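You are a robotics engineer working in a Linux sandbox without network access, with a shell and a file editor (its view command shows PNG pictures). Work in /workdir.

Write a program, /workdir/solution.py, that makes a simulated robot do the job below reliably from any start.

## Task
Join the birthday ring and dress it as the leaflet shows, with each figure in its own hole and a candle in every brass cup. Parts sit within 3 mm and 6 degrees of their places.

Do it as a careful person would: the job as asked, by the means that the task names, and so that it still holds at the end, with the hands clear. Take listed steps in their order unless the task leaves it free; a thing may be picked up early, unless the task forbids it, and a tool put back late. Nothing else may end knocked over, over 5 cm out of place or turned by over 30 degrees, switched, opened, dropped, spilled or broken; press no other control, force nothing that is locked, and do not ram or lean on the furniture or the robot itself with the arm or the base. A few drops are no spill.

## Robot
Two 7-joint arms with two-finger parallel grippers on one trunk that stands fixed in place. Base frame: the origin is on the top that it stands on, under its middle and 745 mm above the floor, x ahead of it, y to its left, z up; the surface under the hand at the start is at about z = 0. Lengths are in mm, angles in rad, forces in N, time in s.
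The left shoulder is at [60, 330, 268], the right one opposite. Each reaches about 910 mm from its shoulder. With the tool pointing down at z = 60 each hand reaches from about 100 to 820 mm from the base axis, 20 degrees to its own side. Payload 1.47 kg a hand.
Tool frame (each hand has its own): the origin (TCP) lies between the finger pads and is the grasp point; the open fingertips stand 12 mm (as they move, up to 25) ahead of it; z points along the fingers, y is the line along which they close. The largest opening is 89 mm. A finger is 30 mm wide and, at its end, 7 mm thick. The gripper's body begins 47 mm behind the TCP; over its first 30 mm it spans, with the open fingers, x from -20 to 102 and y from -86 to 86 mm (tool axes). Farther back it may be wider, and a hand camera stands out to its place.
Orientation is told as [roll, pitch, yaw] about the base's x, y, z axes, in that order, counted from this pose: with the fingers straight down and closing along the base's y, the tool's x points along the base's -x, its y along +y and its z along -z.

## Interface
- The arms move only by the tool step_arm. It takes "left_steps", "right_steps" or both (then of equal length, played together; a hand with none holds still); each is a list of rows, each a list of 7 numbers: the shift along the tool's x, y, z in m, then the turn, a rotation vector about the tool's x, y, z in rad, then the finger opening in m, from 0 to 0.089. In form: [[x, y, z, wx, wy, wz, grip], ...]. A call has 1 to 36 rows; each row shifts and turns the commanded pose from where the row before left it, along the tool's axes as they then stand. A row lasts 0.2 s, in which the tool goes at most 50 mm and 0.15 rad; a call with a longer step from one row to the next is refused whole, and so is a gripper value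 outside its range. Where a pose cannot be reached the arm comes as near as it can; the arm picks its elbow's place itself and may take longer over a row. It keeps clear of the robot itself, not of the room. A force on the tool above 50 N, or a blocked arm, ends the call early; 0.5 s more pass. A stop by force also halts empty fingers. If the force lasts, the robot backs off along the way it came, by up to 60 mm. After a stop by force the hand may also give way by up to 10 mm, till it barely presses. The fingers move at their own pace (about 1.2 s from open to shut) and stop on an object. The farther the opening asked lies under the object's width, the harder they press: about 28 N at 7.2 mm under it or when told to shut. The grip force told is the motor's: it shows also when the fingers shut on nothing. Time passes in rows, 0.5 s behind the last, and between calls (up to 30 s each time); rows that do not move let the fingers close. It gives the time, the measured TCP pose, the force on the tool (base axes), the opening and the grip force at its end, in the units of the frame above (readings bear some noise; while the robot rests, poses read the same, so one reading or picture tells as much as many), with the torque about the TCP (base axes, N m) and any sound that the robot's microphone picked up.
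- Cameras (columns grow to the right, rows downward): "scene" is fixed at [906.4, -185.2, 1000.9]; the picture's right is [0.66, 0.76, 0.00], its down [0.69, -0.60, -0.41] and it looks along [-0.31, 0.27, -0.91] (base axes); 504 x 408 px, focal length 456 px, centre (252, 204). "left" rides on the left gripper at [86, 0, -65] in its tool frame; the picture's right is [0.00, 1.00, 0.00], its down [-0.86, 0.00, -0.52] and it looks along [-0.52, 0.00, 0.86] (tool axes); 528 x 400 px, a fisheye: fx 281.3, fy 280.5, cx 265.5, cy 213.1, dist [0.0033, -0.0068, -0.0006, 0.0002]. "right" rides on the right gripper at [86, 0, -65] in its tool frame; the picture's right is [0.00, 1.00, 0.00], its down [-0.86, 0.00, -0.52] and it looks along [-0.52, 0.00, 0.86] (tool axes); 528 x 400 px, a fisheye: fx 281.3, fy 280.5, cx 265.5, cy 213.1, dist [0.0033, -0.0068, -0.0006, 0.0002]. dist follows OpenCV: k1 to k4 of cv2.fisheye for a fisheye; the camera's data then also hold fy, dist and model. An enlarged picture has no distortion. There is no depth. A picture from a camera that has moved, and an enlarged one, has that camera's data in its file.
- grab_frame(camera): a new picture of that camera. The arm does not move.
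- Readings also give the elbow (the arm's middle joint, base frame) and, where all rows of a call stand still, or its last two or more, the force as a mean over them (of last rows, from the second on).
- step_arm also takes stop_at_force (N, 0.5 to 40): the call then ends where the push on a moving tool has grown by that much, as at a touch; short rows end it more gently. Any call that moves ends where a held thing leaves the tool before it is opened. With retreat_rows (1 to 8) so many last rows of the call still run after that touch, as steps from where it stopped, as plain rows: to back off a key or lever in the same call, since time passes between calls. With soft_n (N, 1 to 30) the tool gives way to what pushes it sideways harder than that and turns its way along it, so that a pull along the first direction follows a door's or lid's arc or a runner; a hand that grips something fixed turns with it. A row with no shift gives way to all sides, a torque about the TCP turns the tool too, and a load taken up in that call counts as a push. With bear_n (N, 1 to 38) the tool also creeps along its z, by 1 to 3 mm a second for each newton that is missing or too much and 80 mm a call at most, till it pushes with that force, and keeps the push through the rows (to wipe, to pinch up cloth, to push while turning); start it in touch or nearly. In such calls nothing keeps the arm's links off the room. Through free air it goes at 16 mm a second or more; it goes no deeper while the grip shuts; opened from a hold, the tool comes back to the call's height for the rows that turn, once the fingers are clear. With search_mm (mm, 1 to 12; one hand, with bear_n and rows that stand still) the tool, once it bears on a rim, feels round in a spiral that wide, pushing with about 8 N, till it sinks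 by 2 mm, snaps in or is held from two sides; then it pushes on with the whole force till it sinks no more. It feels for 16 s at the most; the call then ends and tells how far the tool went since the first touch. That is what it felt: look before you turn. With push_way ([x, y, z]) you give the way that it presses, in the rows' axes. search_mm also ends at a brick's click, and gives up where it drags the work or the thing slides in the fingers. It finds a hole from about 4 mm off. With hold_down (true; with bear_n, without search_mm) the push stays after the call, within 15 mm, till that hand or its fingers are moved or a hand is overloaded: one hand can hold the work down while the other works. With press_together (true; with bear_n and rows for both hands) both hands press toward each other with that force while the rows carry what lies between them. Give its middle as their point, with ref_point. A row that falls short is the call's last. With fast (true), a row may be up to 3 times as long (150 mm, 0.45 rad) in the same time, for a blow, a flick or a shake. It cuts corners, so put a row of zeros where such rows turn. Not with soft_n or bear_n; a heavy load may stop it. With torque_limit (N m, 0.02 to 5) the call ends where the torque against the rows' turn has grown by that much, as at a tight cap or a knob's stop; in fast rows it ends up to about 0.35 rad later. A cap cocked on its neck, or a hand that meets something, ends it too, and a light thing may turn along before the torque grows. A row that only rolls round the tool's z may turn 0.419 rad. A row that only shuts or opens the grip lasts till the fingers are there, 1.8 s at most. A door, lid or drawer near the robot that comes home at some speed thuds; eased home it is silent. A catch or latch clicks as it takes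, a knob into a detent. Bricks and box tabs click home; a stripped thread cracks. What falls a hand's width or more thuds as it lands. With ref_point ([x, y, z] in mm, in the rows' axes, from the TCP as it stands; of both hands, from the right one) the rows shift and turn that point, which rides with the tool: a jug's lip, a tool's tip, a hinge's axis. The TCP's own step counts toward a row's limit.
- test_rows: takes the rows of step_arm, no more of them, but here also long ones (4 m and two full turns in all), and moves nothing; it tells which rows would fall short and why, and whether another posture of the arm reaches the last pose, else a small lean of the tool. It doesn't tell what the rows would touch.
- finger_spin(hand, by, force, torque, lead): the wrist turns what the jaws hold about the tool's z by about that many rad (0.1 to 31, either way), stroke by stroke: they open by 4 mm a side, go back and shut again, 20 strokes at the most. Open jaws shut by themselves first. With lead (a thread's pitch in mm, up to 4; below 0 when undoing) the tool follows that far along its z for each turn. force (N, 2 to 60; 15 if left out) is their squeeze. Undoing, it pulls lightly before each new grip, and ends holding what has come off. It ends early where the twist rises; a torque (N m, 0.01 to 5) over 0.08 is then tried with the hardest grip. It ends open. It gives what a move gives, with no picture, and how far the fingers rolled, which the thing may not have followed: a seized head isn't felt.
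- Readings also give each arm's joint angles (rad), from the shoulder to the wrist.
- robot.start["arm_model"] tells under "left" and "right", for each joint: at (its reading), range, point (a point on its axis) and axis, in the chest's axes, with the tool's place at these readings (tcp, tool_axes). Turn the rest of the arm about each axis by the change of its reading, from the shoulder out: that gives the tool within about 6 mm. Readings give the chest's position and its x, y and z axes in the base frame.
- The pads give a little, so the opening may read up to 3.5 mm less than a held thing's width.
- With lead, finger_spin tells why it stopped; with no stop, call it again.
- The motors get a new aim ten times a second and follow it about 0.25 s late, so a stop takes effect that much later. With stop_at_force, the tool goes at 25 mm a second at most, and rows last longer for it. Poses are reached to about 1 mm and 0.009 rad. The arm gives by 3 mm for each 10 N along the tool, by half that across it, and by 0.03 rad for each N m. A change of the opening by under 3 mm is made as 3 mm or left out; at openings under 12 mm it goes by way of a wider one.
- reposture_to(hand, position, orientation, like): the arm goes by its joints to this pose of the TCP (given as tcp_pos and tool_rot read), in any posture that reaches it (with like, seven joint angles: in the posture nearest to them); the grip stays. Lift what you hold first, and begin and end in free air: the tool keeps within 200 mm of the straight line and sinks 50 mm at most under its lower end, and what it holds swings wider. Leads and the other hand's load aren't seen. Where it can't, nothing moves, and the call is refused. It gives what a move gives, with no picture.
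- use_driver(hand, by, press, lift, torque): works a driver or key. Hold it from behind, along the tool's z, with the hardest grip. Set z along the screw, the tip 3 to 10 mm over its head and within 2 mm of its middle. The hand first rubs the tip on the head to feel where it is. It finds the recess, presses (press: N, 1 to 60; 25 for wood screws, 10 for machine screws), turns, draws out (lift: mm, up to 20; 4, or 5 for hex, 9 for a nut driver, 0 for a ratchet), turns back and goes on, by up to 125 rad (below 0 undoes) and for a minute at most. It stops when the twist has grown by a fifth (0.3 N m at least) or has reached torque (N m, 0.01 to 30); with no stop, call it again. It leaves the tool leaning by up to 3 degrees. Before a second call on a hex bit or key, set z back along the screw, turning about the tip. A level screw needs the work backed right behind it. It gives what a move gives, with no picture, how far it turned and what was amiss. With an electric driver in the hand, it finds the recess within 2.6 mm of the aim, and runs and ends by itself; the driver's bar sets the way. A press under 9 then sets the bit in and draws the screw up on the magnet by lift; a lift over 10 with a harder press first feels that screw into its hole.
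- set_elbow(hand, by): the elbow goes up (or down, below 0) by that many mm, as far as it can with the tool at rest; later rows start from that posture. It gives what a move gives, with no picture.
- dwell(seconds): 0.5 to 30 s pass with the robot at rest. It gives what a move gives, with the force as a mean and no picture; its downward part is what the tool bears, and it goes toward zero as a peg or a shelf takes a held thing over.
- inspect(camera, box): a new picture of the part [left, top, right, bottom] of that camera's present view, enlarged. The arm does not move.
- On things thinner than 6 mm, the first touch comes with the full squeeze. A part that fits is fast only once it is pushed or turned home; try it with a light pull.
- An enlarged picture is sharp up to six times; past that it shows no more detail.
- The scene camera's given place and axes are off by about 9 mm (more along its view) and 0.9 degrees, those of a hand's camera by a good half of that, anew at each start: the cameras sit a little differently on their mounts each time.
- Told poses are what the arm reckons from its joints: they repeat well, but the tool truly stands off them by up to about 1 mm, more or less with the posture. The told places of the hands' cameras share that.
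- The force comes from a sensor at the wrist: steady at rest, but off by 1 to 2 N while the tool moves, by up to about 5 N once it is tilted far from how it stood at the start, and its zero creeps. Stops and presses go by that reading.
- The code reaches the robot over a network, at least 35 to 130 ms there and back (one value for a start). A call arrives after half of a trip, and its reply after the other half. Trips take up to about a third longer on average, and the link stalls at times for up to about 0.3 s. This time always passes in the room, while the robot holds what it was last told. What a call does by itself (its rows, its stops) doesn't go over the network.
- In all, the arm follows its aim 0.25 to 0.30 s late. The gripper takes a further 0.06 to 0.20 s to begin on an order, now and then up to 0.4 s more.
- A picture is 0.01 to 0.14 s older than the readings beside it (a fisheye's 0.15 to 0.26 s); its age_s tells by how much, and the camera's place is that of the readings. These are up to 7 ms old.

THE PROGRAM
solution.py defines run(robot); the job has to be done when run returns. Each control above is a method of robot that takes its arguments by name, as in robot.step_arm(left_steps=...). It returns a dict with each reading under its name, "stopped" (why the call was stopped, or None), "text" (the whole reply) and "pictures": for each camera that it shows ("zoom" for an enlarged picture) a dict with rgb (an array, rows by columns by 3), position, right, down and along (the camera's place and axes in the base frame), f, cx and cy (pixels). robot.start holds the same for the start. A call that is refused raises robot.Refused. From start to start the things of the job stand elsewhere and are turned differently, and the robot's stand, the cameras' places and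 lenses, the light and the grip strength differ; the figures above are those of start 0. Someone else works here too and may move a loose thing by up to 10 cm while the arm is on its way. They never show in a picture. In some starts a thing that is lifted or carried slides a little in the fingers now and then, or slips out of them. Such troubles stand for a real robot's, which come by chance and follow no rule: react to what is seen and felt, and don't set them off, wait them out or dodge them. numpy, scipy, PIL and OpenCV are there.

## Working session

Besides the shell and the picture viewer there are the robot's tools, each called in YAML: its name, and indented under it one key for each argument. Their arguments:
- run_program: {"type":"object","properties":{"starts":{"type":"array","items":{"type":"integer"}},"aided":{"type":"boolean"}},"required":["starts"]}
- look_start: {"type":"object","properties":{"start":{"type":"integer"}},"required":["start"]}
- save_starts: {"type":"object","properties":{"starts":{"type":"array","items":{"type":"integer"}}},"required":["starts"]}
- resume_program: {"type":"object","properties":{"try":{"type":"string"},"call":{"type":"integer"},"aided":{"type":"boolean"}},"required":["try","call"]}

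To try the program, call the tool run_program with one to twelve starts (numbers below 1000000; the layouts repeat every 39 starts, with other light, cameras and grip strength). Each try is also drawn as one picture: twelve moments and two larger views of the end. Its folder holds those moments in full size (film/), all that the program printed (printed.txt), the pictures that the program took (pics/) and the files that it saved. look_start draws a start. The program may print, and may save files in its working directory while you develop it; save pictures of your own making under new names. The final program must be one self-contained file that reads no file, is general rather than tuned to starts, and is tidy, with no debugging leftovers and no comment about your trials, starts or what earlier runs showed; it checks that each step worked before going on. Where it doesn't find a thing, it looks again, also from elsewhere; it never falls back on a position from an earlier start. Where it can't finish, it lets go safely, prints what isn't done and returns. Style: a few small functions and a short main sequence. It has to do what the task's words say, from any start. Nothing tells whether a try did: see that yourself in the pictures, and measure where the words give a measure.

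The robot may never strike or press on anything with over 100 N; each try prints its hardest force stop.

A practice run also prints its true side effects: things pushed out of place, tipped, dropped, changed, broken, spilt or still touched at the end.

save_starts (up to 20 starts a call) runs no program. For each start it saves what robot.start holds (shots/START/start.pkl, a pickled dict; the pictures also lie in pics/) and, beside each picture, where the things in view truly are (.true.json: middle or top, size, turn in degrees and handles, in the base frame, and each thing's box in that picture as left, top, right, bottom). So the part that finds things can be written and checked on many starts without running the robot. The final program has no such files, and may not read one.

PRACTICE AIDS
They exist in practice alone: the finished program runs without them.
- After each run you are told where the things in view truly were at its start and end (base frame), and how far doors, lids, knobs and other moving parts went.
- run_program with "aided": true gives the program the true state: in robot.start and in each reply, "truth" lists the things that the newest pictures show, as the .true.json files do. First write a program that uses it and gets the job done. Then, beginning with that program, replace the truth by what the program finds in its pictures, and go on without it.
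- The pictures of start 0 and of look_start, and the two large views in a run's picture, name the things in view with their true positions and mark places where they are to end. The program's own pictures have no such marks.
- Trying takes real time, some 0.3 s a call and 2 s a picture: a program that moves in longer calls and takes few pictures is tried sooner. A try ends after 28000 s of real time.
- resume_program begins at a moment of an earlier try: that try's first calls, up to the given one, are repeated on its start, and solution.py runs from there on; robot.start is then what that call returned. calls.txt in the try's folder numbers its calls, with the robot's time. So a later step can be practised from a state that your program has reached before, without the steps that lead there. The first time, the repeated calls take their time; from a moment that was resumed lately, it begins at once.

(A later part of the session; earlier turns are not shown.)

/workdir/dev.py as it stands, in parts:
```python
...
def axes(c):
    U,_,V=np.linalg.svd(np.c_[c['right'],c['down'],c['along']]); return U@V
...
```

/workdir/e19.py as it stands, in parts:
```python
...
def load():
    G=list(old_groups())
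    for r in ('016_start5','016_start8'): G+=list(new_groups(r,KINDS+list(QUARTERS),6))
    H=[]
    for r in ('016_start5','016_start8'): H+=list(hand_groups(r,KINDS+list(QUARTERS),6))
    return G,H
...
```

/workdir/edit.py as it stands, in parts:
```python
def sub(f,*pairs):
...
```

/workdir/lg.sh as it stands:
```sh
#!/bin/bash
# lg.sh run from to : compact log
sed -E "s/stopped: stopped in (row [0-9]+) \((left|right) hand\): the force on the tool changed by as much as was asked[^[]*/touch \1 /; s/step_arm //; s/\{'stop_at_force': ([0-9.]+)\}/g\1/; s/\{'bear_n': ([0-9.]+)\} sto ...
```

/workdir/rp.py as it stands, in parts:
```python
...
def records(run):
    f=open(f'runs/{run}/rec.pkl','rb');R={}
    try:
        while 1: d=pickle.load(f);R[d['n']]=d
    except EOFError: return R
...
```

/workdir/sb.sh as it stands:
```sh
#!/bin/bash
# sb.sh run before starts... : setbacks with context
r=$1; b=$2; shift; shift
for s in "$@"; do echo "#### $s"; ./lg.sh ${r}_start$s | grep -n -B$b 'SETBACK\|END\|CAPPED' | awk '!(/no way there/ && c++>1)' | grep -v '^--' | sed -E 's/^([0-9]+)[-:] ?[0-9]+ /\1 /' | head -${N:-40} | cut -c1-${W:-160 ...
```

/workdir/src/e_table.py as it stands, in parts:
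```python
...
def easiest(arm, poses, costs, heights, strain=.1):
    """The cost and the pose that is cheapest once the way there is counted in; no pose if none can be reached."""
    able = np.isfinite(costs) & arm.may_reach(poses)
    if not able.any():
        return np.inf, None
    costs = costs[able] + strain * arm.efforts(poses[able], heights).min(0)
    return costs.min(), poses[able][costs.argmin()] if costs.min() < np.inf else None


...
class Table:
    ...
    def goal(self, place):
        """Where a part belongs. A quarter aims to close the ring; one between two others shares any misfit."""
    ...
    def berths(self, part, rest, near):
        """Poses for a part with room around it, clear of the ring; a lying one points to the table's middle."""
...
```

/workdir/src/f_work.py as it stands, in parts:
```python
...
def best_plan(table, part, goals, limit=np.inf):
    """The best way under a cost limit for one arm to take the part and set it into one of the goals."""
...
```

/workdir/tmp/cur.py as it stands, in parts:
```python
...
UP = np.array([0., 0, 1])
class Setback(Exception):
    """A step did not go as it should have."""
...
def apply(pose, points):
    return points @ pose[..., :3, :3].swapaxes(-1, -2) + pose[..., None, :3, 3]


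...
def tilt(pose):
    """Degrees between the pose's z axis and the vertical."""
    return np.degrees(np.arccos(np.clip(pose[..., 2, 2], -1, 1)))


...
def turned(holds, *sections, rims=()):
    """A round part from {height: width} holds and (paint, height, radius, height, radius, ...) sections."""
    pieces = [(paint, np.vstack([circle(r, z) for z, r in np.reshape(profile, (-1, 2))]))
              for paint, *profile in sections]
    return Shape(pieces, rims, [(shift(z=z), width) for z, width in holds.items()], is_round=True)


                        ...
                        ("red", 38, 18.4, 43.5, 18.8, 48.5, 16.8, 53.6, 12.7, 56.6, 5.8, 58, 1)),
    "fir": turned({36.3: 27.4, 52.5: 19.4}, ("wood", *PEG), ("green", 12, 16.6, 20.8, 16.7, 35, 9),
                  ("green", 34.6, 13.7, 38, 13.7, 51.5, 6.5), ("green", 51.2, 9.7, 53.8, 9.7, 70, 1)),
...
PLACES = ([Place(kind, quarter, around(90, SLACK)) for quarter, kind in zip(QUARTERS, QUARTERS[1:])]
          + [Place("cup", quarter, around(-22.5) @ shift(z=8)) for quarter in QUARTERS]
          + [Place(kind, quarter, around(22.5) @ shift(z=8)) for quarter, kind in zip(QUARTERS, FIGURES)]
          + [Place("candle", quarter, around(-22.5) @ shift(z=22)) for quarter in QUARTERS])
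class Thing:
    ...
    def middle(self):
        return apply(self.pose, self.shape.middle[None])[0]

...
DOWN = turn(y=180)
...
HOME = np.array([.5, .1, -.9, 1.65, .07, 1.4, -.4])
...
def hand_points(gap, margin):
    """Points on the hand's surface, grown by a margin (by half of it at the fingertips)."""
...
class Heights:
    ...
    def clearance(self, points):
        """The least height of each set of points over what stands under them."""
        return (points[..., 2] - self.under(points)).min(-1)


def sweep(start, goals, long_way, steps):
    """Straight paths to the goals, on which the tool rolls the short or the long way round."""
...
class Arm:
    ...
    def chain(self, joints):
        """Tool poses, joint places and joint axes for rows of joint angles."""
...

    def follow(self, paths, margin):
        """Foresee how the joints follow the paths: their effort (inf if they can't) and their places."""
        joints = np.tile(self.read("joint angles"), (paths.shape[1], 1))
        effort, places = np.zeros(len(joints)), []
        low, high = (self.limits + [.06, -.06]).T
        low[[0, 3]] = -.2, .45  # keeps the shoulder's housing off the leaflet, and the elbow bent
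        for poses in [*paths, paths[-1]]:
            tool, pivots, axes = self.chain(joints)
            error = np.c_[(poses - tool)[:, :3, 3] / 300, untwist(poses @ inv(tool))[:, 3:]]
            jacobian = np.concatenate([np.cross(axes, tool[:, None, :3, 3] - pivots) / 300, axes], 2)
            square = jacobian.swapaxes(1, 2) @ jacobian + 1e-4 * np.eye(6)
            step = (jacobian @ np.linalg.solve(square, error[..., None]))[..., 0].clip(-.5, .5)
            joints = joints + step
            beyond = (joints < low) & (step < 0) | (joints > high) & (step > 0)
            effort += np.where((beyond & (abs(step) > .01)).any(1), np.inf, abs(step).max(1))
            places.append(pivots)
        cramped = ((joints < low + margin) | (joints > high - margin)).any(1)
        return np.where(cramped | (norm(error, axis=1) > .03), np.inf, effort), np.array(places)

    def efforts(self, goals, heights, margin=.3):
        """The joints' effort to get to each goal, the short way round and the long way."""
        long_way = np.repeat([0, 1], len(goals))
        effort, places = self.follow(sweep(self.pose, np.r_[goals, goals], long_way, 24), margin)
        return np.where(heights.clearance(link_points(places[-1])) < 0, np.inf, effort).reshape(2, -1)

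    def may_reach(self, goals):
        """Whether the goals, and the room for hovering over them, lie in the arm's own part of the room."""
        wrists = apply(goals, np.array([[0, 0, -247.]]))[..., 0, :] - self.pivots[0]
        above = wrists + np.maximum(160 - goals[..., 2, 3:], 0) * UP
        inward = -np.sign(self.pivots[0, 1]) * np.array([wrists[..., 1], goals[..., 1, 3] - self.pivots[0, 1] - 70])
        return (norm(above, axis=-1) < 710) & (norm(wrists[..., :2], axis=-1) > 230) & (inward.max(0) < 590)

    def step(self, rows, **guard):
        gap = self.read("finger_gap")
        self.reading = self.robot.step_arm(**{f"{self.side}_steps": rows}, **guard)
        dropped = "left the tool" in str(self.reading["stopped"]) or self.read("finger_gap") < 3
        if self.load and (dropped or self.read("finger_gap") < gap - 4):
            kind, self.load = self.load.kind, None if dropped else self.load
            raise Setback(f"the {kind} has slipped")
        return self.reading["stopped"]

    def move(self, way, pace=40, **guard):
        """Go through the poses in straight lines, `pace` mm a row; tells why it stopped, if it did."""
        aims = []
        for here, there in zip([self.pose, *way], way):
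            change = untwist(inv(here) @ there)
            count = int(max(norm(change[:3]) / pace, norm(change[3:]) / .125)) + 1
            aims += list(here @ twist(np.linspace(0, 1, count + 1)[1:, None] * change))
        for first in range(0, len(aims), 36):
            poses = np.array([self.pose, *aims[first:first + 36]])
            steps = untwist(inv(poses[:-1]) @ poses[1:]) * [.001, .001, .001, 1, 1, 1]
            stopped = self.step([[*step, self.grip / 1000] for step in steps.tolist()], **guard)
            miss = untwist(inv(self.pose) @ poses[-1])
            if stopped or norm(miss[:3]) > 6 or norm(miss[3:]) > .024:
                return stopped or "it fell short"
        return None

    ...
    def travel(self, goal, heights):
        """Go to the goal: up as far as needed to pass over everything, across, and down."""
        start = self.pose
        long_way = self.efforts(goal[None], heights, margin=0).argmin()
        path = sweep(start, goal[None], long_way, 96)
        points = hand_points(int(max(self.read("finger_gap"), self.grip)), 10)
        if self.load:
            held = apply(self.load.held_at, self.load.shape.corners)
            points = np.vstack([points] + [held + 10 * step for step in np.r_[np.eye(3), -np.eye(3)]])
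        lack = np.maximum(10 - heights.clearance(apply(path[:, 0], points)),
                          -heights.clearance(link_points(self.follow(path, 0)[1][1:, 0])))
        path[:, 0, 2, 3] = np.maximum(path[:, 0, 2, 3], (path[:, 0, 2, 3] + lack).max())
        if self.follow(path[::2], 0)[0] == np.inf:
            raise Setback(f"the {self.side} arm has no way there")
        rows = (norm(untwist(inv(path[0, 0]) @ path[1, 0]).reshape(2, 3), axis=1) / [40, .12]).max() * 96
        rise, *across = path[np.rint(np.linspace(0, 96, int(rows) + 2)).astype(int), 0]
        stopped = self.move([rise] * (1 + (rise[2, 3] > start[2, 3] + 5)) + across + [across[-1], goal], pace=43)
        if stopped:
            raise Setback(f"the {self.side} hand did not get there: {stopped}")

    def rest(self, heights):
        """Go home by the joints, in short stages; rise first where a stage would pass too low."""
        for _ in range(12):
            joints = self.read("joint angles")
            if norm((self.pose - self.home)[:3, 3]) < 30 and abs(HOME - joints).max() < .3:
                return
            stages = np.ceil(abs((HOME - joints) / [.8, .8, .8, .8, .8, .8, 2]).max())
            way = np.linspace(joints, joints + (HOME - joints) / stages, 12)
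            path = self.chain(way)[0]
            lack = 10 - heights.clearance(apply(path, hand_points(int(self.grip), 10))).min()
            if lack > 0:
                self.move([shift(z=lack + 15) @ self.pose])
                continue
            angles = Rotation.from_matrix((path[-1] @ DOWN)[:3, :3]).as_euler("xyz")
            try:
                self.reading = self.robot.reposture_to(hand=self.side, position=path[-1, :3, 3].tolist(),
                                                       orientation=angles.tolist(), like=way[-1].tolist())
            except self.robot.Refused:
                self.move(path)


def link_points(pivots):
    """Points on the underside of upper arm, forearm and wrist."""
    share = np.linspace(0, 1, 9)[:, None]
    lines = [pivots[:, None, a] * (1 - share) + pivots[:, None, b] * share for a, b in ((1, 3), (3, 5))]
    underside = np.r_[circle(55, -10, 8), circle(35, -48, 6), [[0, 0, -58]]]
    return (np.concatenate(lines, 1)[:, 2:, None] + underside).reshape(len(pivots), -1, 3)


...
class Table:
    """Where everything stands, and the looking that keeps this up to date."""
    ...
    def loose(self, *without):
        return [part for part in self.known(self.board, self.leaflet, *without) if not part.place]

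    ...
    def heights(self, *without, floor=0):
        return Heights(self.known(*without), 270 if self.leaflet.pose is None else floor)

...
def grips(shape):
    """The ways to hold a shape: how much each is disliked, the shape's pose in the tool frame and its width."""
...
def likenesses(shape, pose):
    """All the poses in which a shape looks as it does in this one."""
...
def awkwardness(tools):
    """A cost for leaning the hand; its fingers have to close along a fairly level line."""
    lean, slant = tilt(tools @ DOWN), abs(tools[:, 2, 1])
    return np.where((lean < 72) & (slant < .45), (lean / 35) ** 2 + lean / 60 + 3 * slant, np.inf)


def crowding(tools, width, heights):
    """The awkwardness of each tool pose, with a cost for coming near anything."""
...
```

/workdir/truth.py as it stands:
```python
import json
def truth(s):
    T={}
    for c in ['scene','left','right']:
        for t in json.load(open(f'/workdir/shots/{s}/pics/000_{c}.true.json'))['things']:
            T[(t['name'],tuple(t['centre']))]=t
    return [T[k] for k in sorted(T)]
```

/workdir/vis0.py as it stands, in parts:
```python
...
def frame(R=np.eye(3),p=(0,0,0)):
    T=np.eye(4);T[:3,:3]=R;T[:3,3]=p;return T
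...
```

```bash
cd /workdir && cat off.py | head -40; cat e12.py | head -40; ls runs/020_start43 runs/020_start43/film; head -20 runs/020_start43/calls.txt | cut -c1-200; N=14 ./sb.sh 020 4 40 46 52 65 77
```

```text
"""offline helpers"""
import glob,pickle,types,time,sys,subprocess
src=''.join(open(f).read() for f in sorted(glob.glob('/workdir/src/[a-z]_*.py'))); open('/workdir/tmp/cur.py','w').write(src)
sys.path.insert(0,'/workdir/tmp')
from cur import *
from truth import truth
from known import KNOWN
class FakeArm(Arm):
    pose=None
    def read(s,n): return s.gap
def loadviews(s,pat='runs/01[45]_start%d'):
    st=pickle.load(open(f'shots/{s}/start.pkl','rb')); r=types.SimpleNamespace(start=st); arms={h:FakeArm(r,h) for h in('left','right')}; V=[]
    for tag,side,pic,tool,gap in pickle.load(open(glob.glob(pat%s)[0]+'/views.pkl','rb')):
        a=arms[side];a.pose=tool;a.gap=gap;v=View(pic,a);v.tag=tag;V.append(v)
    return arms,V
STARTS=[0,1,4,7,13,19,26,27,32,38]
def overlay(v,things,k=1):
    im=cv2.resize(v.lens['rgb'],None,fx=k,fy=k,interpolation=cv2.INTER_CUBIC)
    for t in things:
        if t.pose is None: continue
        P,N,*_=Sight(v,t,[]).outline(t.pose,max(1.,t.shape.radius/100))
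        for u in (v.pixels(P)+.5)*k-.5: cv2.circle(im,(int(u[0]*16),int(u[1]*16)),6,(255,0,255),-1,shift=4)
    return im
def sheet(ims,cols,name='tmp/a.png',scale=1):
    h=max(i.shape[0] for i in ims);w=max(i.shape[1] for i in ims);S=np.zeros((h*-(-len(ims)//cols),w*cols,3),np.uint8)
    for k,i in enumerate(ims): S[k//cols*h:k//cols*h+i.shape[0],k%cols*w:k%cols*w+i.shape[1]]=i
    cv2.imwrite(name,cv2.resize(S,None,fx=scale,fy=scale,interpolation=cv2.INTER_AREA)[...,::-1])
from off import *
M=pickle.load(open('tmp/mounts.pkl','rb'))
def truthworld(s):
    _,bx,by,lf,_=KNOWN[s]; out=[]
    b=Thing('board');b.pose=shift(bx,by);g=Thing('green');g.pose=shift(bx-108.6,by,9)@turn(z=180);out=[b,g];b.ok=g.ok=True
    for x in truth(s):
        n=x['name']
        if 'green' in n or 'board' in n: continue
        k='leaflet' if 'leaflet' in n else 'cup' if 'cup' in n else 'candle' if 'candle' in n else n.split()[0] if 'quarter' in n else n.split()[1]
        t=Thing(k);t.ok=x['tilt']<1;t.tilt=x['tilt'];t.centre=x['centre']
        if k=='leaflet': t.pose=shift(*x['centre'][:2])@turn(z=x['yaw']-90)@shift(96)
        elif 'quarter' in n: t.pose=shift(*x['centre'][:2],x['centre'][2]-10)@turn(z=x['yaw']+90)@shift(8.6)
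        else: t.pose=shift(*x['centre'][:2],x['foot_top_z'][0]) if t.ok else shift(*x['centre'])@shift(*-t.shape.middle)
        out.append(t)
    return out
if __name__=='__main__':
  D={}
  for s in STARTS:
    arms,V=loadviews(s);W=truthworld(s)
    for h,a in arms.items(): a.mount,a.grey=M[s,h]
    b=W[0].pose
    for v in V:
        if v.tag=='over': continue
        P=[apply(b,grid((-150,175),(-560,560),(0,)))];lab=['table'];top=[0]
        for t in W:
            if not t.ok: P.append(t.middle+grid(*[(-t.shape.radius,t.shape.radius)]*2,(-20,20)));lab.append('bad');top.append(500);continue
            for p,c in t.shape.pieces: c=apply(t.pose,c);P.append(c);lab.append(p+':'+t.kind);top.append(c[:,2].max())
        for bx in finger_boxes(v.gap): P.append(apply(v.tool,grid(*bx)));lab.append('black:hand');top.append(600)
        P.append(apply(v.tool,grid(*BODY_BOXES[0])));lab.append('bad');top.append(700)
        names=sorted(set(lab));im=np.full(v.size,-1,np.float32)
        for i in np.argsort(top,kind='stable'):
            c=P[i]
            if lab[i] in('table','grey:board'):
                lo,hi=c.min(0),c.max(0);L=[grid((x,x+(hi[0]-lo[0])/8),(y,y+(hi[1]-lo[1])/16),(hi[2],)) for x in np.linspace(lo[0],hi[0],9)[:-1] for y in np.linspace(lo[1],hi[1],17)[:-1]]
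            else: L=[c]
            m=v.draw(L,[1]*len(L))>0; im[m]=names.index(lab[i])
        k=5 if v.tag=='survey' else 11
        ok=(cv2.dilate(im,np.ones((k,k)))==cv2.erode(im,np.ones((k,k))))&(v.lens['rgb'].max(2)>4)
        col=cv2.GaussianBlur(v.colour,(0,0),.6)-v.arm.grey
        for i,n in enumerate(names):
runs/020_start43:
calls.txt
film
film.png
log.txt
pics
printed.txt
rec.pkl
solution.py

runs/020_start43/film:
00_0s.png
01_56s.png
02_89s.png
03_143s.png
04_271s.png
05_352s.png
06_496s.png
07_619s.png
08_852s.png
09_1211s.png
10_1349s.png
11_1511s.png
1 1.9 s reposture_to
2 3.7 s reposture_to
3 5.6 s reposture_to
4 7.6 s reposture_to
5 9.6 s reposture_to
6 13.1 s step_arm
7 13.1 s grab_frame
8 14.7 s reposture_to
9 18.0 s step_arm
10 18.0 s grab_frame
11 31.2 s reposture_to
12 35.7 s step_arm
13 36.5 s step_arm
14 36.6 s inspect
15 43.6 s step_arm
16 44.4 s step_arm
17 44.5 s inspect
18 47.2 s step_arm
19 48.0 s step_arm
20 48.0 s inspect
#### 40
70 c299 v80 pressed True [0.5,-0.4,-0.6]
71 c310 v83 ring 3 [0.5,-0.3,0.2,0,0,0.1] q=0.89
72 c310 v83 fills True cup red [0.2,-0.3,-0.2] t0 h0.0 q=0.84 [err [0.7,-0.3,0.5] T0]
73 c310 v83 == advance cup blue
74 c310 v83 !! SETBACK in look no camera gets a view of the spot q=0.84
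93 c392 v109 == advance toadstool green
94 c401 v112 locate toadstool [461.0,251.8,12.5] t0 h73.5 q=0.87 [err [1.0,-0.2,1.5] T0]
95 c401 v112 plan toadstool 24 left cost 0.7 lean 0 phi -0 w37 0s
96 c408 v113 took toadstool [0,-0.2,0,0,0,0] q=0.80 gap 36.9
97 c408 v113 !! SETBACK in best_tool there is no way to set the toadstool down q=0.80
185 c731 v201 lined up [478.7,72.5,100.8] lean 0 [1.4,0.3,-0.9,2.1,0.3,0.9,-0.4]
186 c733 v201 pressed True [0.1,-0.1,-0.6]
187 c745 v204 ring 3 [0.1,0,-0.1,0,0,0] q=0.92
188 c745 v204 fills True candle blue [-0.1,-0.7,0.6] t0 h0.0 q=0.89 [err [0.6,-0.8,0.6] T0]
#### 46
53 c249 v70 no plan cup 80 limit inf 9s
54 c249 v70 plan cup 80 left cost 2.8 lean 8 phi 70 w19.5 0s
55 c256 v71 took cup [-0.1,0.1,0,0,0,0] q=0.91 gap 20.4
56 c256 v71 set_down
57 c256 v71 !! SETBACK in best_tool there is no way to set the cup down q=0.91
58 c256 v71 put_away
59 c256 v71 !! SETBACK in best_tool there is no way to set the cup down q=0.91
130 c521 v141 plan fir 80 left cost 1.5 lean 1 phi -100 w27.4 0s
131 c528 v142 took fir [0.1,-0.1,0,0,0,0] q=0.95 gap 26.7
132 c528 v142 set_down
133 c529 v142 {} stopped: stopped in row 12 (left hand): the held thing left the tool; the commanded pose is now the measured one [692.4,67.9,62.9] [0.8,0.9,-0.
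134 c529 v142 !! SETBACK in step the fir has slipped q=0.95
142 c586 v162 no plan fir 80 limit 3 0s
143 c586 v162 no plan fir 80 limit -8 0s
#### 52
94 c399 v102 plan fir 24 right cost 7.1 lean 0 phi -50 w27.4 1s
95 c399 v102 move_aside
96 c399 v102 no plan fir 80 limit 6 1s
97 c408 v103 {} stopped: stopped in row 3 (right hand): the held thing left the tool; the commanded pose is now the measured one [293.2,51.5,82.3] [-0.8,0,0.3] 
98 c408 v103 !! SETBACK in step the fir has slipped q=0.84
126 c529 v137 fills True fir yellow [-0.1,0.4,-0.3] t0 h-0.0 q=0.95 [err [-0.5,-0.7,-0.7] T0]
127 c529 v137 == advance acorn red
128 c541 v140 locate acorn [492.1,290.5,8.7] t0 h-38.2 q=0.93 [err [-0.9,-0.5,-0.8] T0]
129 c541 v140 plan acorn 24 left cost 0.6 lean 0 phi -0 w30 0s
130 c544 v141 !! SETBACK in take the acorn is not where it was q=0.00
207 c838 v218 g4 touch row 17 [475.3,22.1,100.0] [-0.9,0.3,0.6] 12.8 
208 c838 v218 pressed True [0.1,-0.1,0.6]
209 c853 v221 ring 3 [1.8,-0.1,-0.1,0,0,-0.4] q=0.89
210 c853 v221 fills True candle blue [0.2,-0.5,0.6] t0 h-0.0 q=0.90 [err [1.0,-1.3,-0.2] T0]
#### 65
167 c635 v157 plan gnome 24 left cost 2.9 lean 10 phi 10 w25 4s
168 c642 v158 took gnome [0.2,0.3,0,0,0,0] q=0.96 gap 26.1
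169 c645 v159 load [1.5,0.3,-0.2,-0.1,-0.1,-0.6] s=0.76 gap 26.1 [err [0.2,-0.9,0.9] T1]
170 c647 v160 ring 1 [-0.9,-0.5,0.1,0,0,0] q=0.93
171 c647 v160 !! SETBACK in best_tool there is no way to set the gnome down q=0.93
227 c883 v219 lined up [478.2,22.7,99.7] lean 0 [1.2,0.3,-0.6,2.0,0.2,0.9,-0.7]
228 c885 v219 pressed True [0.8,-0.2,0.7]
229 c898 v222 ring 3 [1.1,0.2,0.2,0,0,-0.3] q=0.91
230 c898 v222 fills True candle blue [0.3,0.8,0.7] t0 h-0.0 q=0.89 [err [0.7,-0.2,0.4] T0]
231 c899 v222 END cpu 293s
#### 77
143 c576 v144 load [-0.1,-0.1,-0.1,0,0,0] s=0.78 gap 25.5 [err [1.7,-0.6,0.9] T0]
144 c578 v145 ring 1 [0,0.1,-0.1,0,0,0] q=0.95
145 c581 v146 load [0,-0.2,0,0,0,0] s=0.78 gap 25.5 [err [1.7,-1.0,1.4] T0]
146 c583 v147 ring 1 [0.2,0,0,0,0,0] q=0.94
147 c583 v147 !! SETBACK in line_up the gnome does not come into line with its place q=0.94
200 c817 v206 lined up [477.0,72.8,100.6] lean 0 [1.3,0.3,-0.7,2.1,0.2,0.9,-0.5]
201 c819 v206 pressed True [-0.4,0.3,0.3]
202 c832 v209 ring 3 [-0.5,-0.7,0.1,0,0,0.2] q=0.93
203 c832 v209 fills True candle blue [0.1,-0.4,1.0] t0 h-0.0 q=0.90 [err [-0.2,-1.2,0.5] T0]
204 c834 v209 END cpu 248s
```

```bash
cd /workdir && ./lg.sh 020_start77 128 150; echo; ./lg.sh 020_start65 155 175; echo; ./lg.sh 020_start52 127 136;  ./lg.sh 020_start40 72 78; python3 - <<'E'
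import cv2,numpy as np,glob
ims=[cv2.imread(sorted(glob.glob(f'runs/020_start{s}/film/*.png'))[-1]) for s in (43,59,66,71)]
print([i.shape for i in ims])
cv2.imwrite('tmp/a.png',np.vstack([np.hstack(ims[:2]),np.hstack(ims[2:])]))
E
```

```text
 1160 c528 v131 no plan gnome 80 limit -2 0s
 1180 c535 v132 took gnome [-0.2,-0.5,0,0,0,0] q=0.91 gap 25.2
 1180 c535 v132 set_down
 1186 c538 v133 load [-0.2,-0.6,-0.3,-0.4,-0.1,0.6] s=0.78 gap 25.2 [err [1.3,0.5,0.1] T1]
 1189 c540 v133 g3 touch row 10 [566.6,433.0,34.9] [0,0.7,0.3] 25.2 
 1192 c542 v133 == advance gnome blue
 1207 c551 v136 locate gnome [562.6,449.5,0.2] t0 h-111.0 q=0.92 [err [1.6,0.5,0.2] T0]
 1207 c551 v136 plan gnome 24 left cost 3.2 lean 10 phi 10 w25 6s
 1227 c558 v137 took gnome [-0.1,0.1,0,0,0,0] q=0.96 gap 25.5
 1233 c561 v138 load [2.2,0.1,-0.6,0.1,-0.2,0.1] s=0.79 gap 25.5 [err [1.8,-0.1,0.5] T0]
 1234 c563 v139 ring 1 [0.9,0.3,-0.1,0,0,-0.4] q=0.92
 1237 c566 v140 load [0,-0.2,-0.1,-0.1,0,-0.1] s=0.78 gap 25.5 [err [1.6,-0.2,1.2] T0]
 1238 c568 v141 ring 1 [-0.1,0.2,-0.1,0,0,0] q=0.93
 1241 c571 v142 load [0,0,-0.1,0.1,0,0] s=0.80 gap 25.5 [err [2.0,-1.1,1.4] T0]
 1242 c573 v143 ring 1 [0,-0.2,0.1,0,0,0.1] q=0.94
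 1246 c576 v144 load [-0.1,-0.1,-0.1,0,0,0] s=0.78 gap 25.5 [err [1.7,-0.6,0.9] T0]
 1247 c578 v145 ring 1 [0,0.1,-0.1,0,0,0] q=0.95
 1250 c581 v146 load [0,-0.2,0,0,0,0] s=0.78 gap 25.5 [err [1.7,-1.0,1.4] T0]
 1251 c583 v147 ring 1 [0.2,0,0,0,0,0] q=0.94
 1251 c583 v147 !! SETBACK in line_up the gnome does not come into line with its place q=0.94
 1251 c583 v147 put_away
 1258 c585 v147 g3 touch row 12 [607.0,433.2,43.3] [0.7,0.3,0.5] 25.5 
 1373 c623 v161 find gnome [612.3,430.9,0.1] t1 h-5.5 [err [1.9,-1.7,0.1] T0]

 1340 c600 v149 g3 touch row 10 [395.1,434.3,69.4] [0.4,-0.8,2.6] 12.9 
 1342 c602 v149 == advance gnome blue
 1358 c611 v152 locate gnome [429.0,157.7,17.1] t70 h150.4 q=0.92 [err [0.2,0,0.3] T70]
 1358 c611 v152 plan gnome 24 left cost 10.0 lean 30 phi -40 w22.4 3s
 1358 c611 v152 move_aside
 1358 c611 v152 plan gnome 80 left cost 7.4 lean 10 phi 60 w25 5s
 1390 c619 v153 took gnome [0.1,-0.3,0,0,0,0] q=0.90 gap 25.1
 1390 c619 v153 set_down
 1398 c622 v154 load [0.6,0.2,0.6,0.1,0,0.3] s=0.71 gap 25.1 [err [-0.1,-0.9,0.5] T1]
 1402 c624 v154 g3 touch row 10 [473.0,422.6,32.3] [0.2,-0.9,2.9] 25.1 
 1404 c626 v154 == advance gnome blue
 1422 c635 v157 locate gnome [472.5,404.8,0.1] t0 h-164.3 q=0.95 [err [-0.5,-0.2,0.1] T0]
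 1422 c635 v157 plan gnome 24 left cost 2.9 lean 10 phi 10 w25 4s
 1439 c642 v158 took gnome [0.2,0.3,0,0,0,0] q=0.96 gap 26.1
 1445 c645 v159 load [1.5,0.3,-0.2,-0.1,-0.1,-0.6] s=0.76 gap 26.1 [err [0.2,-0.9,0.9] T1]
 1446 c647 v160 ring 1 [-0.9,-0.5,0.1,0,0,0] q=0.93
 1446 c647 v160 !! SETBACK in best_tool there is no way to set the gnome down q=0.93
 1446 c647 v160 put_away
 1453 c649 v160 g3 touch row 13 [582.3,387.1,43.5] [0.7,-0.6,1.8] 26.1 
 1557 c687 v174 find gnome [580.3,390.8,0.2] t3 h-29.6 [err [0.4,-0.6,0.1] T0]
 1557 c687 v174 survey 24s board [474.3,-50.8,0] t0 h0.1 leaflet [276.8,-43.5,0] t0 h-5.0

 1192 c529 v137 == advance acorn red
 1225 c541 v140 locate acorn [492.1,290.5,8.7] t0 h-38.2 q=0.93 [err [-0.9,-0.5,-0.8] T0]
 1225 c541 v140 plan acorn 24 left cost 0.6 lean 0 phi -0 w30 0s
 1231 c544 v141 !! SETBACK in take the acorn is not where it was q=0.00
 1342 c580 v155 find acorn [363.0,284.4,20.6] t84 h164.0 [err [-1.7,-0.3,-0.3] T84]
 1342 c580 v155 survey 25s board [474.6,-51.6,0] t0 h0.0 leaflet [277.5,-49.7,0] t0 h-0.0
 1365 c590 v158 ring 3 [0.7,-0.3,0.3,0,0,-0.2] q=0.89
 1365 c590 v158 fills True fir yellow [-0.2,0.6,-0.2] t0 h-0.0 q=0.94 [err [-0.3,-0.7,-0.2] T0]
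 1365 c590 v158 == advance acorn red
 1400 c602 v161 locate acorn [364.0,284.6,20.7] t84 h-173.5 q=0.92 [err [-0.7,0,-0.1] T84]
 702 c310 v83 fills True cup red [0.2,-0.3,-0.2] t0 h0.0 q=0.84 [err [0.7,-0.3,0.5] T0]
 702 c310 v83 == advance cup blue
 702 c310 v83 !! SETBACK in look no camera gets a view of the spot q=0.84
 811 c346 v97 survey 17s board [474.3,0.6,0] t0 h-0.1 leaflet [271.5,-26.7,0] t0 h6.7
 831 c355 v100 ring 3 [1.8,-0.7,-0.1,0,0,-0.3] q=0.92
 831 c355 v100 fills True cup red [0,-0.4,-0.3] t0 h0.0 q=0.80 [err [0.7,-0.2,0.3] T0]
 831 c355 v100 == advance cup blue
[(400, 640, 3), (400, 640, 3), (400, 640, 3), (400, 640, 3)]
```

View /workdir/tmp/a.png

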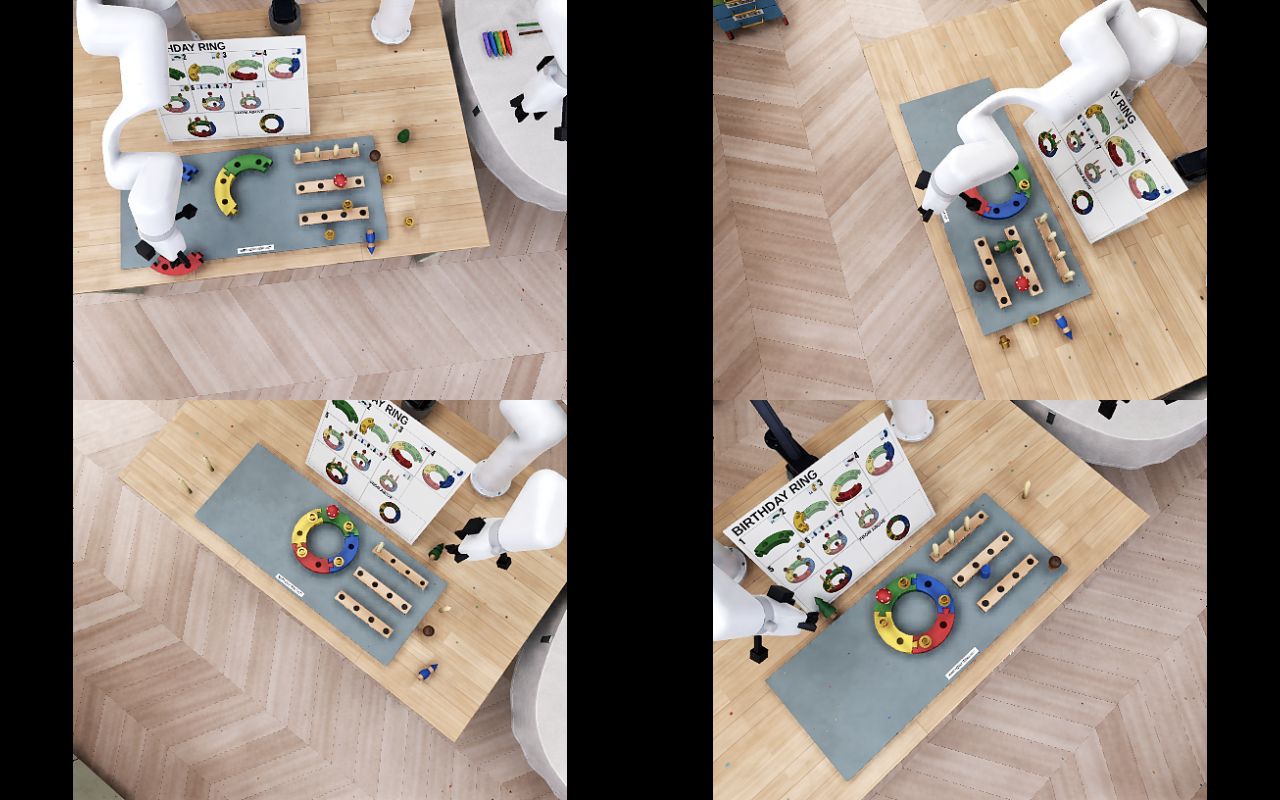

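```bash
cd /workdir && cat > kin.py <<'E'
"""kinematic tables from records"""
from rp import *
import cur
class KArm(Arm):
    def read(s,n): return s.q if n=='joint angles' else s.gap
    @property
    def pose(s): return s.chain(s.q[None])[0][0]
def table_of(d):
    T=Table(NoBot)
    for a in T.arms: a.__class__=KArm;a.q=HOME-[.1,0,-.1,0,0,0,0];a.gap=89
    for t,(k,p,pl,h) in zip([T.board,T.leaflet,*T.parts],d['world']):
        t.pose=p;t.held_at=h
    for t,(k,p,pl,h) in zip(T.parts[1:],d['world'][3:]):
        if pl and p is not None: t.place=min((q for q in PLACES if q.kind==k and T.quarters[q.quarter].pose is not None),key=lambda q:norm((T.quarters[q.quarter].pose@q.offset-p)[:3,3]))
    return T
def why(T,part):
    H=T.heights(part);starts=likenesses(part.shape,part.pose);out=[]
    for dis,h,w in grips(part.shape):
        takes=starts@inv(h);aw=awkwardness(takes);c=crowding(takes,w,H)
        for i in np.flatnonzero(c<np.inf): out.append((takes[i],h,w,c[i]+dis))
    print(part.kind,'collision-free takes',len(out))
    if not out: return out
    P=np.array([o[0] for o in out])
    for a in T.arms:
        wr=apply(P,np.array([[0,0,-247.]]))[:,0]-a.pivots[0];ab=norm(wr+np.maximum(160-P[:,2,3:],0)*UP,axis=1)
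        m=a.may_reach(P);print(' ',a.side,'may_reach',m.sum(),'min above',ab.min().round(),'max wrist xy',norm(wr[:,:2],axis=1).max().round())
        for mg in(.3,.1,0):
            if m.any(): print('    margin',mg,np.isfinite(a.efforts(P[m],H,mg).min(0)).sum())
    return out
E
cat > e35.py <<'E'
from kin import *
for s,k in ((43,'red'),(59,'cup'),(66,'fir'),(71,'fir')):
    R=records(f'020_start{s}');n=max(n for n,d in R.items() if 'locate' in d['why']);T=table_of(R[n])
    part=min((p for p in T.loose() if p.kind==k),key=lambda p:norm(p.middle-R[n]['target']))
    print(s,part.middle.round(),tilt(part.pose).round(),part.pose[:3,2].round(2),'board',T.board.pose[:2,3].round(),'leaflet',T.leaflet.pose[:2,3].round())
    o=why(T,part)
    if o: print(sorted((round(c,1),int(tilt(t@DOWN)),int(np.degrees(np.arctan2(h[0,2],-h[2,2]))),w) for t,h,w,c in o)[:12])
E
export OMP_NUM_THREADS=1; python3 e35.py
```

```text
43 [ 736. -364.   18.] 19.0 [ 0.32 -0.01  0.95] board [ 576. -150.] leaflet [ 381. -172.]
red collision-free takes 28
  left may_reach 0 min above 998.0 max wrist xy 1090.0
  right may_reach 0 min above 763.0 max wrist xy 777.0
[(np.float64(3.4), 18, 0, 44), (np.float64(3.6), 18, 0, 44), (np.float64(3.6), 18, 0, 44), (np.float64(4.4), 18, 0, 44), (np.float64(4.4), 19, -10, 44), (np.float64(4.5), 19, 9, 44), (np.float64(4.6), 18, 0, 44), (np.float64(4.6), 18, 0, 44), (np.float64(5.4), 19, 9, 44), (np.float64(5.5), 19, -10, 44), (np.float64(5.7), 18, 0, 44), (np.float64(5.9), 18, 0, 44)]
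59 [ 763. -145.   15.] 111.0 [ 0.93 -0.1  -0.36] board [ 575. -151.] leaflet [ 370. -111.]
cup collision-free takes 494
  left may_reach 6 min above 692.0 max wrist xy 1076.0
    margin 0.3 3
    margin 0.1 6
    margin 0 6
  right may_reach 146 min above 566.0 max wrist xy 964.0
    margin 0.3 112
    margin 0.1 136
    margin 0 146
[(np.float64(2.6), 0, -110, 29.5), (np.float64(2.6), 0, 109, 29.5), (np.float64(2.8), 0, -110, 29.5), (np.float64(2.8), 0, 109, 29.5), (np.float64(3.0), 0, -110, 29.5), (np.float64(3.0), 0, 109, 29.5), (np.float64(3.2), 9, -119, 29.5), (np.float64(3.2), 9, -119, 29.5), (np.float64(3.2), 9, 119, 29.5), (np.float64(3.2), 9, 119, 29.5), (np.float64(3.3), 0, -110, 29.5), (np.float64(3.3), 0, 109, 29.5)]
66 [359. 334.  13.] 102.0 [-0.98  0.01 -0.2 ] board [576.  50.] leaflet [383.  50.]
fir collision-free takes 126
  left may_reach 111 min above 53.0 max wrist xy 460.0
    margin 0.3 38
    margin 0.1 81
    margin 0 92
  right may_reach 0 min above 669.0 max wrist xy 843.0
[(np.float64(2.5), 1, -100, 27.4), (np.float64(2.5), 1, 99, 27.4), (np.float64(2.7), 8, -110, 27.4), (np.float64(2.7), 8, 109, 27.4), (np.float64(2.9), 1, -100, 27.4), (np.float64(2.9), 1, 99, 27.4), (np.float64(3.0), 8, -110, 27.4), (np.float64(3.0), 8, 109, 27.4), (np.float64(3.1), 11, -90, 27.4), (np.float64(3.1), 11, 89, 27.4), (np.float64(3.1), 18, -119, 27.4), (np.float64(3.1), 18, 119, 27.4)]
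71 [ 333. -203.   26.] 56.0 [-0.83 -0.04  0.56] board [525. -53.] leaflet [323. -34.]
fir collision-free takes 25
  left may_reach 0 min above 662.0 max wrist xy 775.0
  right may_reach 25 min above 460.0 max wrist xy 539.0
    margin 0.3 1
    margin 0.1 9
    margin 0 19
[(np.float64(6.1), 64, 119, 27.4), (np.float64(6.2), 54, 109, 27.4), (np.float64(6.8), 54, 109, 27.4), (np.float64(6.8), 54, 109, 27.4), (np.float64(6.8), 64, 119, 27.4), (np.float64(6.9), 64, 119, 27.4), (np.float64(6.9), 64, 119, 27.4), (np.float64(7.0), 56, 109, 27.4), (np.float64(7.3), 65, 119, 27.4), (np.float64(7.6), 64, 119, 27.4), (np.float64(7.7), 56, 109, 27.4), (np.float64(7.7), 64, 119, 27.4)]
```

```bash
cd /workdir && cat > e36.py <<'E'
from kin import *
for s,k in ((59,'cup'),(66,'fir'),(71,'fir')):
    R=records(f'020_start{s}');n=max(n for n,d in R.items() if 'locate' in d['why']);T=table_of(R[n])
    part=min((p for p in T.loose() if p.kind==k),key=lambda p:norm(p.middle-R[n]['target']))
    for rest in part.shape.rests:
        b=T.berths(part,rest,part.middle);t0=time.time();p=best_plan(T,part,b)
        print(s,k,'rest',tilt(rest).round(),len(b),p.arm and p.arm.side,round(p.cost,1),f'{time.time()-t0:.0f}s',np.percentile(b[:,:2,3],(0,25,50,75,100),axis=0).round().T.tolist())
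a=T.arms[1];print(a.pivots.round(),a.axes.round(2),a.limits.round(2),a.zero)
E
export OMP_NUM_THREADS=1; python3 e36.py
```

```text
59 cup rest 0.0 80 None inf 1s [[435.0, 507.0, 612.0, 651.0, 708.0], [273.0, 320.0, 345.0, 368.0, 406.0]]
59 cup rest 63.0 80 None inf 7s [[437.0, 557.0, 606.0, 649.0, 710.0], [375.0, 416.0, 436.0, 449.0, 462.0]]
59 cup rest 110.0 80 None inf 15s [[435.0, 468.0, 576.0, 635.0, 713.0], [382.0, 411.0, 431.0, 448.0, 463.0]]
66 fir rest 0.0 80 None inf 1s [[438.0, 465.0, 505.0, 536.0, 698.0], [-450.0, -438.0, -421.0, -389.0, -363.0]]
66 fir rest 100.0 80 None inf 6s [[438.0, 463.0, 495.0, 534.0, 702.0], [-483.0, -470.0, -447.0, -434.0, -409.0]]
71 fir rest 0.0 80 None inf 1s [[385.0, 527.0, 558.0, 593.0, 661.0], [364.0, 382.0, 402.0, 421.0, 449.0]]
71 fir rest 100.0 80 None inf 1s [[387.0, 525.0, 597.0, 629.0, 663.0], [413.0, 442.0, 459.0, 473.0, 484.0]]
[[  60. -330.  268.]
 [  60. -330.  268.]
 [  46. -337.  561.]
 [  91. -310.  564.]
 [ 389. -128.  527.]
 [ 389. -128.  527.]
 [ 454.  -88.  430.]] [[ 0.    0.    1.  ]
 [-0.44  0.9   0.  ]
 [-0.05 -0.02  1.  ]
 [-0.52  0.85 -0.01]
 [ 0.81  0.49 -0.32]
 [-0.52  0.85 -0.  ]
 [ 0.   -0.   -1.  ]] [[-3.05  3.05]
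 [-2.02  2.06]
 [-3.05  3.05]
 [-0.05  3.16]
 [-3.05  3.05]
 [-1.66  3.11]
 [-3.05  3.05]] [ 0.45291 -0.05271  0.0946   1.95006  0.00471  1.24355 -2.59705]
```

```bash
cd /workdir && cp -r src tmp/src_020 && cat edit.py && python3 - <<'E'
from edit import sub
sub('a','turned({36.3: 27.4, 52.5: 19.4}','turned({36.3: 27.4, 52.5: 19.4, 17: 33.3}')
sub('b','''    @property
    def pose(self):''','''    @property
    def joints(self):
        return self.read("joint angles")

    @property
    def pose(self):''',
'''    def follow(self, paths, margin):''','''    def follow(self, paths, joints, margin=0):''',
'''        joints = np.tile(self.read("joint angles"), (paths.shape[1], 1))''','''        joints = np.tile(joints, (paths.shape[1], 1))''',
('    def efforts(self, goals','    def may_reach'),'''    def efforts(self, goals, heights, joints, margin=.3):
        """The effort to get from these joint angles to each goal, the short way round and the long way."""
        paths = sweep(self.chain(joints[None])[0][0], np.r_[goals, goals], np.repeat([0, 1], len(goals)), 24)
        effort, places = self.follow(paths, joints, margin)
        return np.where(heights.clearance(link_points(places[-1])) < 0, np.inf, effort).reshape(2, -1)

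''',
('    def step(self, rows','    def move(self'),'''    def bulk(self):
        """Points a little outside the hand and its load, in the tool frame."""
        points = [hand_points(int(max(self.read("finger_gap"), self.grip)), 10)]
        if self.load:
            held = apply(self.load.held_at, self.load.shape.corners)
            points += [held + 10 * step for step in np.r_[np.eye(3), -np.eye(3)]]
        return np.vstack(points)

    def note(self, reading):
        """Take in the reply to a move and make sure of the load; tells why the move stopped, if it did."""
        gap, self.reading = self.read("finger_gap"), reading
        dropped = "left the tool" in str(reading["stopped"]) or self.read("finger_gap") < 3
        if self.load and (dropped or self.read("finger_gap") < gap - 4):
            kind, self.load = self.load.kind, None if dropped else self.load
            raise Setback(f"the {kind} has slipped")
        return reading["stopped"]

    def step(self, rows, **guard):
        return self.note(self.robot.step_arm(**{f"{self.side}_steps": rows}, **guard))

''',
('        """Go to the goal: up as far','        path[:, 0, 2, 3] = np.max'),'''        """Go to the goal: up as far as needed to pass over everything, across, and down; by way of home if need be."""
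        if self.efforts(goal[None], heights, self.joints, margin=.15).min() == np.inf:
            self.rest(heights)
        start = self.pose
        path = sweep(start, goal[None], self.efforts(goal[None], heights, self.joints, margin=0).argmin(), 96)
        lack = np.maximum(10 - heights.clearance(apply(path[:, 0], self.bulk())),
                          -heights.clearance(link_points(self.follow(path, self.joints)[1][1:, 0])))
''',
'self.follow(path[::2], 0)[0]','self.follow(path[::2], self.joints)[0]',
'''            joints = self.read("joint angles")
            if norm((self.pose - self.home)''','''            joints = self.joints
            if norm((self.pose - self.home)''',
'apply(path, hand_points(int(self.grip), 10))','apply(path, self.bulk())',
'''                self.reading = self.robot.reposture_to(hand=self.side, position=path[-1, :3, 3].tolist(),
                                                       orientation=angles.tolist(), like=way[-1].tolist())''',
'''                self.note(self.robot.reposture_to(hand=self.side, position=path[-1, :3, 3].tolist(),
                                                  orientation=angles.tolist(), like=way[-1].tolist()))''')
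sub('e','''    costs = costs[able] + strain * arm.efforts(poses[able], heights).min(0)
''','''    direct, from_home = (arm.efforts(poses[able], heights, joints).min(0) for joints in (arm.joints, HOME))
    costs = costs[able] + strain * np.minimum(direct, from_home + 6)
''')
E
grep -n "def sub" -A25 edit.py | head -5; python3 - <<'E'
from kin import *
T=Table(NoBot)
for a in T.arms: print(a.home[:3].round(2), a.chain(HOME[None])[1][0].round())
E
grep -h "fell short\|did not get\|rest failed" runs/020_*/log.txt | head
```

```text
def sub(f,*pairs):
    f=f if '.' in f else __import__('glob').glob(f'/workdir/src/{f}_*.py')[0]; s=open(f).read()
    for a,b in zip(pairs[::2],pairs[1::2]):
        if isinstance(a,tuple):
            i=s.index(a[0]);j=s.index(a[1],i) if a[1] else len(s);s=s[:i]+b+s[j:]
        else:
            assert s.count(a)==1,(f,a,s.count(a));s=s.replace(a,b)
    open(f,'w').write(s)
1:def sub(f,*pairs):
2-    f=f if '.' in f else __import__('glob').glob(f'/workdir/src/{f}_*.py')[0]; s=open(f).read()
3-    for a,b in zip(pairs[::2],pairs[1::2]):
4-        if isinstance(a,tuple):
5-            i=s.index(a[0]);j=s.index(a[1],i) if a[1] else len(s);s=s[:i]+b+s[j:]
[[ 1.0000e+00  1.0000e-02  2.0000e-02  5.3316e+02]
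 [ 1.0000e-02 -1.0000e+00  2.0000e-02  5.0495e+02]
 [ 2.0000e-02 -2.0000e-02 -1.0000e+00  3.4030e+02]] [[ 60. 330. 268.]
 [ 60. 330. 268.]
 [ 86. 316. 560.]
 [134. 336. 556.]
 [458. 470. 585.]
 [458. 470. 585.]
 [530. 502. 490.]]
[[ 1.0000e+00 -1.0000e-02  2.0000e-02  5.3311e+02]
 [-1.0000e-02 -1.0000e+00 -2.0000e-02 -5.0500e+02]
 [ 2.0000e-02  2.0000e-02 -1.0000e+00  3.4034e+02]] [[  60. -330.  268.]
 [  60. -330.  268.]
 [  86. -316.  560.]
 [ 134. -337.  556.]
 [ 457. -470.  585.]
 [ 457. -470.  585.]
 [ 530. -502.  490.]]
```

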